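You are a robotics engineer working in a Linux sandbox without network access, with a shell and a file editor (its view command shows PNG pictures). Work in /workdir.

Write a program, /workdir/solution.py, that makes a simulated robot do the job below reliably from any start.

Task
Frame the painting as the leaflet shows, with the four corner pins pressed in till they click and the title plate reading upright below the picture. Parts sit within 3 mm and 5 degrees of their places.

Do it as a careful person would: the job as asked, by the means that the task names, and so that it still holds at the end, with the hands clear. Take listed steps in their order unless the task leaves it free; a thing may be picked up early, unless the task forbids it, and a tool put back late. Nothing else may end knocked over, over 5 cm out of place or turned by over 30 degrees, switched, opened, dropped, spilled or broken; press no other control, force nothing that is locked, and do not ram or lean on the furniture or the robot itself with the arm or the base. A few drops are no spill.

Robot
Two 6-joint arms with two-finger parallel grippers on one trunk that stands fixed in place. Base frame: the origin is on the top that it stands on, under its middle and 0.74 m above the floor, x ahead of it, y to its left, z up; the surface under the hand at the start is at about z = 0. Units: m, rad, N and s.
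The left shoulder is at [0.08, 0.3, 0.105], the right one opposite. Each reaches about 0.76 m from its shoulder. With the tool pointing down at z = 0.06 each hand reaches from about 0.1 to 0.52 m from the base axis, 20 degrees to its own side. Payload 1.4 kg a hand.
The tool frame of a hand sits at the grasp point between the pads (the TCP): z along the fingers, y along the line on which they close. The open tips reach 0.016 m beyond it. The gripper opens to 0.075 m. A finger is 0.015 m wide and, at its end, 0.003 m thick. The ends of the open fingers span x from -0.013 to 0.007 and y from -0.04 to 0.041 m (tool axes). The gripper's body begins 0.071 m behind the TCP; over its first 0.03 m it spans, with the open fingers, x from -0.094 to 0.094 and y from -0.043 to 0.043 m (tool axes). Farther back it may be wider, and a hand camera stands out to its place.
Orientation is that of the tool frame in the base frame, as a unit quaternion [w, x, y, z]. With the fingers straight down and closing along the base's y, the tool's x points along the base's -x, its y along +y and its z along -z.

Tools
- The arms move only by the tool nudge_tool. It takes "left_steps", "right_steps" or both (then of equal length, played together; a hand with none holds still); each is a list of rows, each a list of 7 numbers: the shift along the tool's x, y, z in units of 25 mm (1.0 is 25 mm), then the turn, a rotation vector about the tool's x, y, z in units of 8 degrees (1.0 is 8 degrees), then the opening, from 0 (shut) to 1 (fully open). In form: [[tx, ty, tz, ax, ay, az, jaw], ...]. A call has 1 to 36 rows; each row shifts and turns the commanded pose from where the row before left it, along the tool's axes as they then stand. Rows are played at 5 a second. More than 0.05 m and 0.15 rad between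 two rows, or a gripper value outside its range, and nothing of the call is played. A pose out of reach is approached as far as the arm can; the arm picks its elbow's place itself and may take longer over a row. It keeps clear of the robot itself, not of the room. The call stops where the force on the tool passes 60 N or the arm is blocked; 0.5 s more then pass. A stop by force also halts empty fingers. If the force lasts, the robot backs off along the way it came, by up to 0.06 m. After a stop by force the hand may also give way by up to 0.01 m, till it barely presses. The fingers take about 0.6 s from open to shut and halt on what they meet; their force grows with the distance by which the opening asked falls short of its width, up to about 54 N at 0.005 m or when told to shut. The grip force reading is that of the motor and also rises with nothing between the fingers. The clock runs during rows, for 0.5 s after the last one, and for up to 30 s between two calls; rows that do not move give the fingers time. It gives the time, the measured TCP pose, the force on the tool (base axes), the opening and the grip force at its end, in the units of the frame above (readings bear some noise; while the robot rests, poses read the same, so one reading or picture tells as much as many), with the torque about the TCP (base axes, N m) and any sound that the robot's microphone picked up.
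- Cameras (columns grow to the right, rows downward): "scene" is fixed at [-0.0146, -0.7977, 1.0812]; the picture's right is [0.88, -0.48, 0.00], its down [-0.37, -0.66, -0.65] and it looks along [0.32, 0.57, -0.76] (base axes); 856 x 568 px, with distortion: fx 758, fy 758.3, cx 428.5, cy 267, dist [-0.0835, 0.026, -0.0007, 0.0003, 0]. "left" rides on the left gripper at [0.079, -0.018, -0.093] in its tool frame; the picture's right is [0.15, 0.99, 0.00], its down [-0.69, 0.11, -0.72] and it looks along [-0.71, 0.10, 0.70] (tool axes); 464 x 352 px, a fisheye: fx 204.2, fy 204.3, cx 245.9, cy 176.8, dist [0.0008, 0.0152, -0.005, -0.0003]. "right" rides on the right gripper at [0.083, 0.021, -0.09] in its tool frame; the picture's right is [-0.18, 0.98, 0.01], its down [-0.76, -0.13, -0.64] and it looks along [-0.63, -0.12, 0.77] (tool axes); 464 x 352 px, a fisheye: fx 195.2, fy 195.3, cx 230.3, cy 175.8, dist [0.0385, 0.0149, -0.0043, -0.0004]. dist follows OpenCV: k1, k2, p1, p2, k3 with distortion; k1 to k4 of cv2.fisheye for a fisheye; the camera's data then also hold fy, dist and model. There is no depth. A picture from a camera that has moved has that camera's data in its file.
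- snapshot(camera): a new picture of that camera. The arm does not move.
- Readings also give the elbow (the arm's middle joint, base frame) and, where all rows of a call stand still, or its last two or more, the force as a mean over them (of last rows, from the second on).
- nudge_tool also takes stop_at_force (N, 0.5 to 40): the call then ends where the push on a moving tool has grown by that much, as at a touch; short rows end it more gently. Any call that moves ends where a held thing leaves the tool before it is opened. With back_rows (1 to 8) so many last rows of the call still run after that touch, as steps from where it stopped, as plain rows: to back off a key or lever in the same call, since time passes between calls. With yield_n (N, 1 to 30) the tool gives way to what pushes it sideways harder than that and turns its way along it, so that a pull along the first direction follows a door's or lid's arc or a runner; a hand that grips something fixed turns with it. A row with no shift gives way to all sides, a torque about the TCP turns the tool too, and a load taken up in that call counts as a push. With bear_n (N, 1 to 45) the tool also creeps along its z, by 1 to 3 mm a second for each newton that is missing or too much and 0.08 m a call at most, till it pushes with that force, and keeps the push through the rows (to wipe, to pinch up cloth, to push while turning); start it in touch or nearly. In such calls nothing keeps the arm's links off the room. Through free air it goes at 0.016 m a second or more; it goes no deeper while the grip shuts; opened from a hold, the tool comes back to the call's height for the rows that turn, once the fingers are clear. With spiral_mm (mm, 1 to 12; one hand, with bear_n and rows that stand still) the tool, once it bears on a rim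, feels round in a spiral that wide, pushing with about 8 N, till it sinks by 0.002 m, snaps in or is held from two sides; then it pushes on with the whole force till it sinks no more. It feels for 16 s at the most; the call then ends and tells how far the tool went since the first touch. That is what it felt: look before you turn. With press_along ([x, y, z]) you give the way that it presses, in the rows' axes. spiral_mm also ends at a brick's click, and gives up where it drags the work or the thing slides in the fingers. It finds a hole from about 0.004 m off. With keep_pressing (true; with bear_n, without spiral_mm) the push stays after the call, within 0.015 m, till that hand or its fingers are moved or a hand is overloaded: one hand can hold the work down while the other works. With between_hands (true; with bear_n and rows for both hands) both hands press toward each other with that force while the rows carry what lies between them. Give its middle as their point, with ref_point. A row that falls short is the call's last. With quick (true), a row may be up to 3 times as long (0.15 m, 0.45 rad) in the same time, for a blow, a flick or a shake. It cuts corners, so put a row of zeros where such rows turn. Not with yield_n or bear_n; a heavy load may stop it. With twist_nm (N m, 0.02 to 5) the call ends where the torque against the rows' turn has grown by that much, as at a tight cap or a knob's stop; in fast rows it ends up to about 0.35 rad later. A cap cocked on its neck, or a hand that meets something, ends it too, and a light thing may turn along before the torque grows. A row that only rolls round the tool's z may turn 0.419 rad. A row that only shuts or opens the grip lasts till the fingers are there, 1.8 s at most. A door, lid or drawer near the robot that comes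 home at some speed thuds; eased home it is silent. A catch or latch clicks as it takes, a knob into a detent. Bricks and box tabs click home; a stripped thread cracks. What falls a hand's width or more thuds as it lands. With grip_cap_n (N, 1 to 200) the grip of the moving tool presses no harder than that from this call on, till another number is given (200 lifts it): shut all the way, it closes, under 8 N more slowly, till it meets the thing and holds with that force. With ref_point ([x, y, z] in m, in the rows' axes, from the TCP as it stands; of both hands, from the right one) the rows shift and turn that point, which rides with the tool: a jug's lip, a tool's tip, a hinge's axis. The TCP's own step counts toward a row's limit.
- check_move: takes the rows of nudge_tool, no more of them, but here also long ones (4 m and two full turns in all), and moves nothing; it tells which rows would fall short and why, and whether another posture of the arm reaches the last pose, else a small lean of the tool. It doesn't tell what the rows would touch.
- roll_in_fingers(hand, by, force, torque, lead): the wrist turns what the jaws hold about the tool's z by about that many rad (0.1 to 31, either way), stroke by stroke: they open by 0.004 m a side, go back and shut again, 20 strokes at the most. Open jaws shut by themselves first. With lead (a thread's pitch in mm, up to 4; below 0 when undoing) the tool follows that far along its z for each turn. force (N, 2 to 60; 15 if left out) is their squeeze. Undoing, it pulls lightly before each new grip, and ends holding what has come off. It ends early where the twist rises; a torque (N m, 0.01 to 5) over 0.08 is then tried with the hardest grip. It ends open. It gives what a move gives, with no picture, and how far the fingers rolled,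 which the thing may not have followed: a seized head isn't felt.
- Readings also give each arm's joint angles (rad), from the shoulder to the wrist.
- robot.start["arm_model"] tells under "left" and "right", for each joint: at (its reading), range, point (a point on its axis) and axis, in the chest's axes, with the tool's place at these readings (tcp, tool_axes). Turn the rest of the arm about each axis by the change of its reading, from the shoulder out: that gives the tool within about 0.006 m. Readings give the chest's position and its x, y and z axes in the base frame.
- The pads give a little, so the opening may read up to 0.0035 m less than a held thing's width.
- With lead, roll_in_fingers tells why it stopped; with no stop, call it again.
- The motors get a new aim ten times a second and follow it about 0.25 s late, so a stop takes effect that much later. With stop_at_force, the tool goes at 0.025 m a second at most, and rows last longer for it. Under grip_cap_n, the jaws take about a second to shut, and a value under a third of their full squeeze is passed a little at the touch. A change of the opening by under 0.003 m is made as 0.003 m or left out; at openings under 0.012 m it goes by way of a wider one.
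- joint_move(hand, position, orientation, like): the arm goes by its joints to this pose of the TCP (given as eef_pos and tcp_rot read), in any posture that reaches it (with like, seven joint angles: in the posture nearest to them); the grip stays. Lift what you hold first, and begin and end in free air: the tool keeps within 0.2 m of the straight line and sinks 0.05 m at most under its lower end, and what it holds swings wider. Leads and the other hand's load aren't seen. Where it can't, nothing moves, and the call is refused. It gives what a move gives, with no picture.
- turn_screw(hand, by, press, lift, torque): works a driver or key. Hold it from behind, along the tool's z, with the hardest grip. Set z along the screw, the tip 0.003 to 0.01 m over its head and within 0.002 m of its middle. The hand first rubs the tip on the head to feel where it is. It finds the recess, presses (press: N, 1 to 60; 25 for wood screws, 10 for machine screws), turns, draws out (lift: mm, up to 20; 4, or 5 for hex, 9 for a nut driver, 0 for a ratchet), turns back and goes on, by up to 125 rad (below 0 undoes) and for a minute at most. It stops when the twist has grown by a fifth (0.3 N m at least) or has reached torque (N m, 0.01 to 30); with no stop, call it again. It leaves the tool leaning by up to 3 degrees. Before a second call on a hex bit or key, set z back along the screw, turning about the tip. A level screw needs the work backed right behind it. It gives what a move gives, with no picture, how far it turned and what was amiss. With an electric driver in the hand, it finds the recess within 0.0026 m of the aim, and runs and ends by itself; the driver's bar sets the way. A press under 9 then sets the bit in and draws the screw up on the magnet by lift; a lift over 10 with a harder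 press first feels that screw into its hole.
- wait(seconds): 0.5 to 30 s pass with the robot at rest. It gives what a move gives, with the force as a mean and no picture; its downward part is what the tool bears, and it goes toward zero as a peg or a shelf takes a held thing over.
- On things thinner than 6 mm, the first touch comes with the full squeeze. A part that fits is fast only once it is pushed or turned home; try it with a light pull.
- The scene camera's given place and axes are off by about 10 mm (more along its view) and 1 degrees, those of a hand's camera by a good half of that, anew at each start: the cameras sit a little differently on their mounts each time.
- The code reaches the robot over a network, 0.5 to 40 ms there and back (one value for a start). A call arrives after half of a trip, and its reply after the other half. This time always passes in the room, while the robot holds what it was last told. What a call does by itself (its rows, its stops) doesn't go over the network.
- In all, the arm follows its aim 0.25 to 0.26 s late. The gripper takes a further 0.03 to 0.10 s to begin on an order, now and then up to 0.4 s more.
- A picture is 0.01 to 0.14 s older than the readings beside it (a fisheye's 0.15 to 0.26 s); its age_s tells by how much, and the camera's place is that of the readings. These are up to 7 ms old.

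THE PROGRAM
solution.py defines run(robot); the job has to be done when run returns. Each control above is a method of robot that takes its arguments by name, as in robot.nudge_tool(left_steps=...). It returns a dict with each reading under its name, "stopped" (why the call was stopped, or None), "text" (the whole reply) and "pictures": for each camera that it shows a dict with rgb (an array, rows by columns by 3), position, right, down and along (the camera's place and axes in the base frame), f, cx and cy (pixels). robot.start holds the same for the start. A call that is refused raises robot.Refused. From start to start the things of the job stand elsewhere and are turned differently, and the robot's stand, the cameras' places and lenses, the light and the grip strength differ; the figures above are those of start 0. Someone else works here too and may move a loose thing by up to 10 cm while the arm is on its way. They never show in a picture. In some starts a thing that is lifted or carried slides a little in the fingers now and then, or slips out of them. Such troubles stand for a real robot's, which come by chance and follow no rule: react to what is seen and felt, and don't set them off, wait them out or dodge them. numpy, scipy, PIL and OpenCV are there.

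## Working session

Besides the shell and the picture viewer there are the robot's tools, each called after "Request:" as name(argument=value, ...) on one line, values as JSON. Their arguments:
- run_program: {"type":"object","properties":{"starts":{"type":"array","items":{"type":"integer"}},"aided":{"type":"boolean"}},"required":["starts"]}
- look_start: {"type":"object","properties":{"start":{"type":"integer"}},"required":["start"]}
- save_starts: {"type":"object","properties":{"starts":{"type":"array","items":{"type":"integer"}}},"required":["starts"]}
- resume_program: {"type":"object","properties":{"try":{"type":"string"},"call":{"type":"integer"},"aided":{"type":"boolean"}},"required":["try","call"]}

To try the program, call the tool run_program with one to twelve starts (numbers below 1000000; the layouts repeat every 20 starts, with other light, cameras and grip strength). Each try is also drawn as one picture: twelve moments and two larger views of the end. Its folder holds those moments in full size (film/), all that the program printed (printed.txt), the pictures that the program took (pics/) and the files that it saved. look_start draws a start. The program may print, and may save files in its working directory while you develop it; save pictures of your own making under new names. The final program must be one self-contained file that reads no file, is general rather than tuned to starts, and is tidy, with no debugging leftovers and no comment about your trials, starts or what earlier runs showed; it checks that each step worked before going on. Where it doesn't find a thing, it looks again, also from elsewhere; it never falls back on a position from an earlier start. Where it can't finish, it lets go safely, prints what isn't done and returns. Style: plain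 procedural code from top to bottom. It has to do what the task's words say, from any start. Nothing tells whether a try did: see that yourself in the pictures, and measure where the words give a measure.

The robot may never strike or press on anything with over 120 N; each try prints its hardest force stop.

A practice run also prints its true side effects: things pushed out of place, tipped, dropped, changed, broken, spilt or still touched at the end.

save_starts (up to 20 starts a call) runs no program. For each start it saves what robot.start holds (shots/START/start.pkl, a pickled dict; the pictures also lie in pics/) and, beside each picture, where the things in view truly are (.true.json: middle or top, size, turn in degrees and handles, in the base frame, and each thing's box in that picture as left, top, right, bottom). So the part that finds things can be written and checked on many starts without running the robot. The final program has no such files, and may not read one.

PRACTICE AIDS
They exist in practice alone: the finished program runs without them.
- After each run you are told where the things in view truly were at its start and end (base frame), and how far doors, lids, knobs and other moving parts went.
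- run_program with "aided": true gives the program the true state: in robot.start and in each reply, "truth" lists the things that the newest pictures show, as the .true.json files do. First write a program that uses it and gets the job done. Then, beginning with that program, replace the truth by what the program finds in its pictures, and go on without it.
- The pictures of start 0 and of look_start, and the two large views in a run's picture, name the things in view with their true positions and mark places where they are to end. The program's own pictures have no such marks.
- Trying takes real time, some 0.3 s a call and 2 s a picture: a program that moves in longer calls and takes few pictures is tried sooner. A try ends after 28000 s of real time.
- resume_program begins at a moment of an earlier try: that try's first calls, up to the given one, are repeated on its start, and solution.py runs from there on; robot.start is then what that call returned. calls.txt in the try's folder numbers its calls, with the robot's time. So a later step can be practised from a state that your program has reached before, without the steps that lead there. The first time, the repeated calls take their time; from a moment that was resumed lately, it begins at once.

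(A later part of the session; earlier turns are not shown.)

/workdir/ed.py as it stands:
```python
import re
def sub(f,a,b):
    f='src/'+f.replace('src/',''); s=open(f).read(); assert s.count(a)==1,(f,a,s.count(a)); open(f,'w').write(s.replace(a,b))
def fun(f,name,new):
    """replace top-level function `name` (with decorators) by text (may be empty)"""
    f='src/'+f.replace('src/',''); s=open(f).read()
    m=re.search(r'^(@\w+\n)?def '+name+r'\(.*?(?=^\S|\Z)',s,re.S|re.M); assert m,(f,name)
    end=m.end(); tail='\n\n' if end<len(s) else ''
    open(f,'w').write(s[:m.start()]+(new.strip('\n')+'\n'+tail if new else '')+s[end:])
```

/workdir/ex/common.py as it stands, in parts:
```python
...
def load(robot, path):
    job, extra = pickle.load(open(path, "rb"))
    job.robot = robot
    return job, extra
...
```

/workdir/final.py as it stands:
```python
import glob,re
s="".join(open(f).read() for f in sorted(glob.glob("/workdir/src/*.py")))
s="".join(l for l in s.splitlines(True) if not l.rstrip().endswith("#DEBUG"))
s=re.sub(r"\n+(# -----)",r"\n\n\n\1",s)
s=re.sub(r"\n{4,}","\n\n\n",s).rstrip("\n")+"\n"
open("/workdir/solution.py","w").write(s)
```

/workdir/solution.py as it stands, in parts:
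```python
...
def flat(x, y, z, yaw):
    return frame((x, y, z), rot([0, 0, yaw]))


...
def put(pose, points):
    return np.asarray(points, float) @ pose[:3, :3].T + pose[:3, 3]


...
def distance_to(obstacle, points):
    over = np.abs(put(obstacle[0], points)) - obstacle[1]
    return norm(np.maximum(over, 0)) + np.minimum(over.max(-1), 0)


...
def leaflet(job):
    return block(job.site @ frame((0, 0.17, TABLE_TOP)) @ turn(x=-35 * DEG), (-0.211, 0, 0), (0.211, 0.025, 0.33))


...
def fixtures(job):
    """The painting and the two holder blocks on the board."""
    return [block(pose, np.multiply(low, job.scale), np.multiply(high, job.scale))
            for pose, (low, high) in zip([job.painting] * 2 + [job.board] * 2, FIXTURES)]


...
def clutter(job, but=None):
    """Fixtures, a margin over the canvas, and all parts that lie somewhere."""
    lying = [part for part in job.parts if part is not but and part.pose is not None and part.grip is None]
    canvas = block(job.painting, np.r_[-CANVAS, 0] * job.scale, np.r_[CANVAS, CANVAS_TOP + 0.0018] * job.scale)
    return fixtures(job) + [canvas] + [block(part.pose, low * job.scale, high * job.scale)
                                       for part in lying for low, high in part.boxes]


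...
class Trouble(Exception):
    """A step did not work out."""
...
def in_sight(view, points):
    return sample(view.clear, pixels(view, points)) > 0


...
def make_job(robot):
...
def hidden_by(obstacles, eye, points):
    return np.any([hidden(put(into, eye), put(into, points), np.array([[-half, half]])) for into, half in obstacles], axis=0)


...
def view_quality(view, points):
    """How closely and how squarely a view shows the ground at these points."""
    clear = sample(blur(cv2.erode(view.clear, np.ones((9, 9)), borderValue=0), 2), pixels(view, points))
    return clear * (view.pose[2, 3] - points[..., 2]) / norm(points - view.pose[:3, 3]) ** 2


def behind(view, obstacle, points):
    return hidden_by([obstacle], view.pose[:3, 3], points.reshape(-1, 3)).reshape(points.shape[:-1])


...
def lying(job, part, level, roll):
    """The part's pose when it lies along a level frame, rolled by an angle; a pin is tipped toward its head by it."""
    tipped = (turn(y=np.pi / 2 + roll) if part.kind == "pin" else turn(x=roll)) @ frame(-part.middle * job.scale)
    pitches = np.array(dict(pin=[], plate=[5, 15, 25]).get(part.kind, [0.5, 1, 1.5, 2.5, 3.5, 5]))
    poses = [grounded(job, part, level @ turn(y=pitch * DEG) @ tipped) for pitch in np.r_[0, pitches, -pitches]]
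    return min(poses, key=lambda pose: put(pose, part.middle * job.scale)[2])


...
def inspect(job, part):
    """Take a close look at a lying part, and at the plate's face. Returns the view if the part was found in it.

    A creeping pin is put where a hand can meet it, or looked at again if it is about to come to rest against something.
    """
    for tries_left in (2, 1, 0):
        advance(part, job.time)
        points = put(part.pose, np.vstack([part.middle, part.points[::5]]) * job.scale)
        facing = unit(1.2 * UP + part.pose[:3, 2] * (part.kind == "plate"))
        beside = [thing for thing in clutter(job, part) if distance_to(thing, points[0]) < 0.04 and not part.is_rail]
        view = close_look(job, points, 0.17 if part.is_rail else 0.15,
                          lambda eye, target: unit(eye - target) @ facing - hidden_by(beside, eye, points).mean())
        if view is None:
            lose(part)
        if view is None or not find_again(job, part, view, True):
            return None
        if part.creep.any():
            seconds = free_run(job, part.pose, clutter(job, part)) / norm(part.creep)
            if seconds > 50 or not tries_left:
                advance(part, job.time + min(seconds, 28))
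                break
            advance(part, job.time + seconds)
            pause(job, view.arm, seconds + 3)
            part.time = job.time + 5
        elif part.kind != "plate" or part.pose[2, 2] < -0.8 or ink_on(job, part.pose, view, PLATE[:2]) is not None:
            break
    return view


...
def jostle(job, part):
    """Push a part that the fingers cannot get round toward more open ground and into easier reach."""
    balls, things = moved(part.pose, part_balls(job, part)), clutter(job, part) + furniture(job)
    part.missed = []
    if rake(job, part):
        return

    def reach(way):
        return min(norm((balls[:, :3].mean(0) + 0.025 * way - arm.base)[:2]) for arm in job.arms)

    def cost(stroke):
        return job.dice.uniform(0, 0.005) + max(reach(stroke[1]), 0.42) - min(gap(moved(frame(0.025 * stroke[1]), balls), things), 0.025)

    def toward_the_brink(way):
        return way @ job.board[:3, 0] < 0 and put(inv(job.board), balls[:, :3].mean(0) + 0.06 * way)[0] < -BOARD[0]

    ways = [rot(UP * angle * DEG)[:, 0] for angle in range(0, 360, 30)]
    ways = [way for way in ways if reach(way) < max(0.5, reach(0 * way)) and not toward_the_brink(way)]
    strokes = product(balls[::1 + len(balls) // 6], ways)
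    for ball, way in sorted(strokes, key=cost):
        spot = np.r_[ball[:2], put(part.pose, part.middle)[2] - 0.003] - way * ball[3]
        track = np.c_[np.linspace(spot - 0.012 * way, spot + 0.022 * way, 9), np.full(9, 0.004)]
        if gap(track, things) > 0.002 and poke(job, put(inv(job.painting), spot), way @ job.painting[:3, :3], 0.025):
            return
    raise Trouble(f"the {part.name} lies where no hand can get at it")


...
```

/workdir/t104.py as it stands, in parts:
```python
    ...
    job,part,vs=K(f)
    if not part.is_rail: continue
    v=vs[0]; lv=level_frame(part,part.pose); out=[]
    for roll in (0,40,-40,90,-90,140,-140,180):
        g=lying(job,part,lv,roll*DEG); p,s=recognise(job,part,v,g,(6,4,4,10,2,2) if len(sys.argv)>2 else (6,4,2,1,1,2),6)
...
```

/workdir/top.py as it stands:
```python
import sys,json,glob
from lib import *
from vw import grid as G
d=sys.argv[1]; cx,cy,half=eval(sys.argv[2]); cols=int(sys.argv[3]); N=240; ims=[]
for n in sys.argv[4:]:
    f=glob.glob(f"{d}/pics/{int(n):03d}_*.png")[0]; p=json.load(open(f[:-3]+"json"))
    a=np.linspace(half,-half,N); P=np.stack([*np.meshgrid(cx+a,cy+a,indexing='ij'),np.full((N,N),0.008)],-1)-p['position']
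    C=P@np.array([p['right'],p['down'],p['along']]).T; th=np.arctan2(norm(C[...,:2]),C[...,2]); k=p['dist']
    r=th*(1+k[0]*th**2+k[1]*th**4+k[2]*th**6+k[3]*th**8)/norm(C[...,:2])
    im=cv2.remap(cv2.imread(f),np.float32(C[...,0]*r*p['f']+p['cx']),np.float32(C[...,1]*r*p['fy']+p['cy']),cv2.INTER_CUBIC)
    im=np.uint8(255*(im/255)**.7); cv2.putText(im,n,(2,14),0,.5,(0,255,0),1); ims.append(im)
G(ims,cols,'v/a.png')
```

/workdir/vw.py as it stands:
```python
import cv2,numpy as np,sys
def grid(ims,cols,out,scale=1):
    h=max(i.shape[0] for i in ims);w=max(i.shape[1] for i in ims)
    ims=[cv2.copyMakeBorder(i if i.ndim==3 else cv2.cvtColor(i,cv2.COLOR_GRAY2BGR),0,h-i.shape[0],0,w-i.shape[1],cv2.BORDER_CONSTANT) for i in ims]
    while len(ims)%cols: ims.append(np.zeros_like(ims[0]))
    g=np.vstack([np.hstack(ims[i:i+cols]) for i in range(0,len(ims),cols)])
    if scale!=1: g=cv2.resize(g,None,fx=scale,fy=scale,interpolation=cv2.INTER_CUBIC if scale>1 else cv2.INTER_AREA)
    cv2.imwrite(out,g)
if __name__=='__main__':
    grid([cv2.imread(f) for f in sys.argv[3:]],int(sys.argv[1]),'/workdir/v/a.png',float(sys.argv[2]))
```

View /workdir/v/a.png

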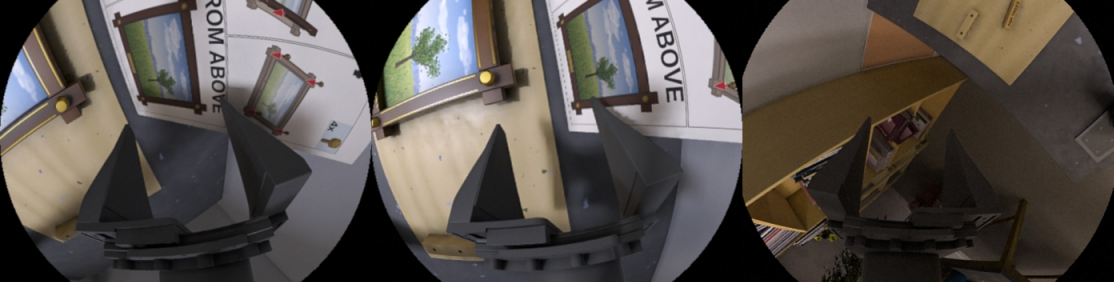

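```bash
cd /workdir && D=runs/092_start808/pics; python3 vw.py 4 0.65 $D/1012_left.png $D/1014_left.png $D/1016_left.png $D/1018_left.png $D/1020_left.png $D/1022_left.png $D/1064_left.png $D/1146_left.png; python3 blobs.py runs/092_start806 0 4600 "(0.58,0.9,-0.6,0.6)" | cut -c1-2500; echo; sed -n 1265,1303p solution.py; grep -n "^ENOUGH\|^NEAR\|^FAR" -A1 solution.py; sed -n 392,397p solution.py
```

```text
006_r 8 59,-44 61,-32 | 009_r 13 61,-46 62,-33 | 011_r 16 62,-32 62,-46 | 014_r 20 61,-34 | 030_r 54 65,-20 | 039_r 73 63,-19 | 102_r 199 63,-19 | 106_r 206 64,-18 | 115_r 233 65,-18 | 150_r 339 65,-18 | 162_r 365 65,-19 | 164_r 371 60,-20 | 166_r 375 63,-18 | 206_r 492 66,-18 | 208_r 498 65,-18 | 210_r 502 65,-18 | 250_r 585 64,-19 | 252_r 589 64,-19 | 254_r 593 62,-20 | 256_r 598 62,-20 | 258_r 603 65,-19 | 340_r 803 62,-20 | 354_r 830 64,-19 | 361_r 849 64,-20 | 385_r 921 60,-21 | 443_r 1025 64,-20 | 445_r 1028 65,34 | 449_r 1040 66,-18 | 459_r 1066 64,-18 | 465_r 1079 63,-20 | 467_r 1089 65,-18 | 469_r 1093 65,-18 | 549_r 1274 65,-20 | 554_r 1293 63,-19 | 556_r 1305 66,-19 | 559_r 1308 66,-19 | 561_r 1320 76,27 | 624_r 1459 62,-20 | 626_r 1464 61,-21 | 635_r 1495 65,-18 | 643_r 1513 60,-20 | 661_r 1572 64,-19 | 667_r 1582 64,-20 | 669_r 1591 65,-18 | 671_r 1598 62,-20 | 715_r 1701 66,12 | 762_r 1799 65,-19 | 767_r 1808 66,-18 | 774_r 1827 66,-19 | 776_r 1832 66,-19 | 864_r 2004 66,-18 | 869_r 2021 65,-18 | 875_r 2043 61,-19 | 879_r 2050 64,-20 | 885_r 2074 65,-18 | 887_r 2078 65,-18 | 889_r 2083 65,-18 | 901_r 2117 64,-19 | 903_r 2119 64,-20 | 905_r 2126 63,-19 | 908_r 2136 62,-19 | 912_r 2152 65,-19 | 921_r 2184 65,-18 | 927_r 2198 63,-20 | 935_r 2225 65,-19 | 968_r 2337 65,-19 | 970_r 2340 65,-20 | 976_r 2352 63,-20 | 1016_r 2492 66,-19 | 1018_r 2498 65,-19 |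 1020_r 2503 66,-18 | 1032_r 2535 64,-19 | 1038_r 2545 64,-19 | 1040_r 2553 65,-18 | 1042_r 2557 66,-18 | 1053_r 2592 65,-19 | 1055_r 2597 65,-20 | 1062_r 2616 66,-19 | 1064_r 2620 65,-18 | 1085_r 2685 64,-19 | 1087_r 2691 64,-19 | 1089_r 2695 64,-18 | 1091_r 2699 64,-19 | 1112_r 2739 63,-19 | 1126_r 2775 61,-19 | 1128_r 2784 63,-19 | 1130_r 2789 63,-19 | 1134_r 2801 63,-19 | 1144_r 2833 63,-20 | 1149_r 2845 60,-19 | 1151_r 2854 63,-19 | 1155_r 2864 62,-18 | 1169_r 2908 61,-19 | 1171_r 2917 63,-19 | 1173_r 2921 63,-19 | 1179_r 2936 63,-19 | 1181_r 2940 63,-19 | 1183_r 2944 63,-19 | 1194_r 2983 62,-19 | 1200_r 2999 61,-19 | 1202_r 3007 62,-19 | 1204_r 3011 63,-19 | 1221_r 3063 63,-20 | 1225_r 3070 62,-20 | 1246_r 3141 61,-19 | 1252_r 3162 62,-19 | 1286_r 3245 58,-21 | 1288_r 3248 60,-19 | 1311_r 3316 63,-19 | 1324_r 3361 63,-19 | 1326_r 3368 63,-19 | 1329_r 3372 63,-19 | 1334_r 3390 63,-19 | 1341_r 3419 59,-19 | 1347_r 3439 58,-20 | 1373_r 3530 62,-19 | 1410_r 3632 59,-20 | 1412_r 3636 63,-19 | 1465_r 3815 62,-19 | 1467_r 3825 63,-19 | 1469_r 3830 63,-19 | 1471_r 3834 63,-19 | 1476_r 3851 63,-19 |

def lettering():
    """The title as it stands on the plate's face, in half millimetres, bottom row first."""
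    image = cv2.putText(np.zeros((200, 900), np.uint8), TITLE, (20, 150), cv2.FONT_HERSHEY_SIMPLEX, 4, 255, 16)
    x, y, width, height = cv2.boundingRect(image)
    return blur(np.pad(cv2.resize(image[y:y + height, x:x + width][::-1], (111, 17), interpolation=cv2.INTER_AREA), 3), 1.3)


def ink_on(job, pose, view, half):
    """A flat picture of the plane of the plate's face, or None where the view does not show it."""
    face = put(pose, (grid(half, 0.0005) + UP * PLATE[2]) * job.scale)
    if unit(view.pose[:3, 3] - pose[:3, 3]) @ pose[:3, 2] < 0.35 or in_sight(view, face).mean() < 0.8:
        return None
    return -sample(grey(view), pixels(view, face))


def with_title(job, pose, score, view):
    """Turn a plate's pose the way that its title reads, and let the title count toward its score."""
    ink = ink_on(job, pose, view, (0.034, 0.009))
    if ink is None:
        return pose, score
    upright, inverted = (cv2.matchTemplate(way_up, lettering(), cv2.TM_CCOEFF_NORMED).max() for way_up in (ink, ink[::-1, ::-1].copy()))
    return pose @ turn(z=np.pi * (inverted > max(0.4, upright + 0.05))), score + 0.5 * (max(upright, inverted) - 0.4)


def title_shift(job, pose, views):
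    """How far from a pose the plate lies by its title, in that pose's axes; None unless two views show the title upright there."""
    normal, total, count = 0.02 * np.eye(3), np.zeros(3), 0
    for view in views:
        ink = ink_on(job, pose, view, (0.039, 0.016))
        if ink is not None:
            matches = cv2.matchTemplate(ink, lettering(), cv2.TM_CCOEFF_NORMED)
            _, likeness, _, peak = cv2.minMaxLoc(matches)
            way = unit(put(inv(pose), view.pose[:3, 3]))
            across = (np.eye(3) - np.outer(way, way)) * (likeness > 0.47)
            normal += across
            total += across[:, :2] @ (peak - np.subtract(matches.shape[::-1], 1) / 2) * 0.0005
            count += across.any()
    return np.linalg.solve(normal, total) if count > 1 else None

1308:NEAR = [(0.17, -0.14), (0.2, 0.08), (0.38, 0.1), (0.38, -0.12), (0.28, 0.0)]
1309:FAR = [(0.1, 0.12), (0.3, 0.24), (0.52, 0.18), (0.62, -0.05), (0.6, -0.3), (0.45, -0.42), (0.15, -0.3)]
1310:ENOUGH = dict(long=0.52, short=0.52, plate=0.55, pin=0.66)
1311-
def lose(part):
    """Note that a part is no longer where it was, and keep the last place where it surely lay."""
    part.last = part.pose if part.last is None else part.last
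    part.pose, part.seat, part.grip, part.creep = None, None, None, np.zeros(3)
```

View /workdir/v/a.png

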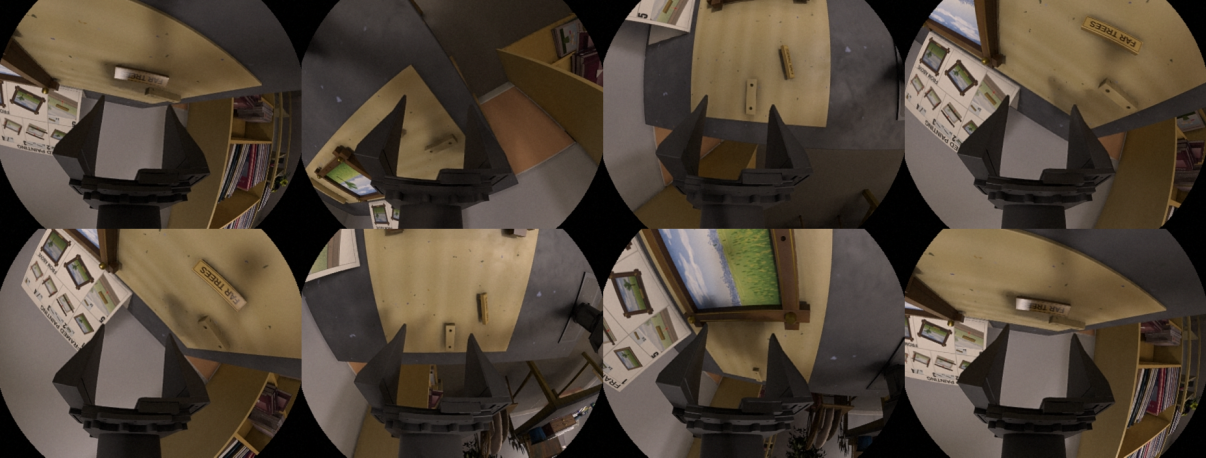

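```bash
cd /workdir && ls runs/092_start806/pics/*.png | sed 's/.*\///;s/ight.png//;s/eft.png//' | sort -n | awk -F_ '$1>1460' | tr '\n' ' '; python3 top.py runs/092_start806 "(0.6,-0.25,0.15)" 5 162 206 1324 1467 1476; python3 blobs.py runs/092_start806 3850 4500 "(0.1,0.9,-0.7,0.7)" | cut -c1-1800
```

```text
1462_r 1465_r 1467_r 1469_r 1471_r 1474_r 1476_r 1478_r 1480_r 1482_r 1484_r 1486_r 1488_r 1491_r 1493_r 1495_r 1498_r 1500_r 1502_r 1504_r 1506_r 1509_r 1511_r 1513_r 1516_r 1518_r 1520_r 1522_r 1524_r 1527_l 1529_l 1532_r 1534_r 1536_r 1538_r 1540_r 1542_r 1544_r 1546_r 1548_r 1550_r 1552_r 1554_r 1556_r 1558_r 1560_r 1563_r 1565_r 1568_l 1570_l 1573_l 1577_l 1579_l 1582_r 1584_r 1586_r 1588_r 1590_r 1592_r 1594_r 1596_r 1598_r 1600_r 1602_r 1604_r 1606_r 1608_r 1610_r 1612_r 1614_r 1616_r 1618_r 1620_r 1622_r 1624_r 1627_r 1639_r 1641_r 1644_r 1657_r 1669_r 1671_r 1673_r 1675_r 1677_r 1687_r 1691_r 1693_l 1696_l 1719_r 1740_l 1743_l 1752_l 1756_l 1759_r 1778_r 1780_r 1476_r 3851 63,-19 | 1482_r 3871 30,-13 60,-19 | 1484_r 3875 62,-19 | 1488_r 3885 31,-13 | 1491_r 3895 31,-14 62,-20 | 1493_r 3905 30,-14 62,-19 | 1495_r 3912 63,-19 | 1500_r 3928 63,-19 | 1502_r 3934 63,-19 | 1504_r 3939 63,-19 | 1513_r 3962 30,-13 | 1516_r 3972 31,-14 | 1522_r 3988 30,-14 | 1527_ 4010 26,17 28,11 30,-14 33,-11 | 1529_ 4017 28,12 30,-4 34,-11 38,-22 48,13 | 1532_r 4031 63,-18 | 1538_r 4052 30,-13 46,13 | 1546_r 4067 31,-13 | 1550_r 4082 31,-14 32,-11 32,-9 | 1552_r 4085 63,-19 | 1556_r 4096 60,-23 | 1558_r 4099 59,-23 | 1563_r 4114 28,12 32,-14 49,14 | 1568_ 4137 28,11 29,-15 33,-12 35,46 | 1570_ 4142 27,11 29,-12 31,-8 46,14 | 1573_ 4151 41,45 41,55 | 1577_ 4160 27,-15 | 1579_ 4167 47,12 | 1582_r 4174 31,-14 49,13 | 1586_r 4181 61,-21 | 1588_r 4187 28,9 30,-13 | 1590_r 4195 60,-19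 | 1592_r 4207 63,-19 | 1594_r 4212 63,-19 | 1604_r 4243 31,-14 | 1608_r 4249 61,-20 | 1612_r 4260 31,-14 62,-20 | 1614_r 4269 63,-19 | 1618_r 4280 63,-19 | 1620_r 4284 63,-19 | 1622_r 4289 63,-19 | 1624_r 4294 63,-19 | 1639_r 4350 61,-19 | 1641_r 4355 61,-19 | 1644_r 4365 30,-13 61,-19 | 1657_r 4387 39,-47 | 1669_r 4403 38,-45 | 1671_r 4408 38,-44 | 1673_r 4414 38,-44 | 1675_r 4418 38,-44 | 1677_r 4425 38,-42 | 1687_r 4443 27,11 29,-13 47,13 49,-10 | 1691_r 4447 27,11 29,-13 47,13 49,-9 | 1693_ 4452 26,25 31,2 42,-10 51,20 56,-9 | 1696_ 4462 30,-7 37,-10 48,0 50,-2 | 
```

View /workdir/v/a.png

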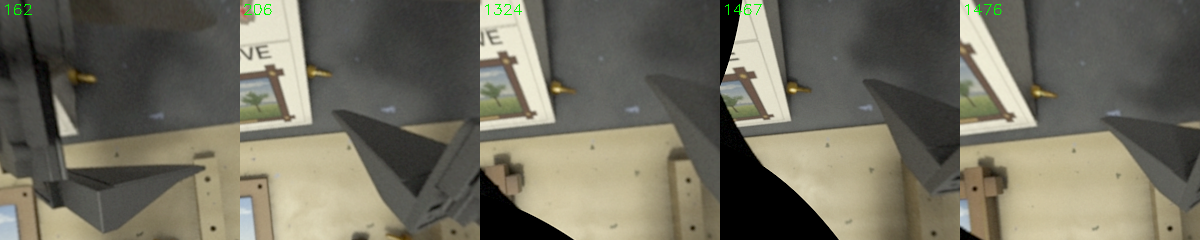

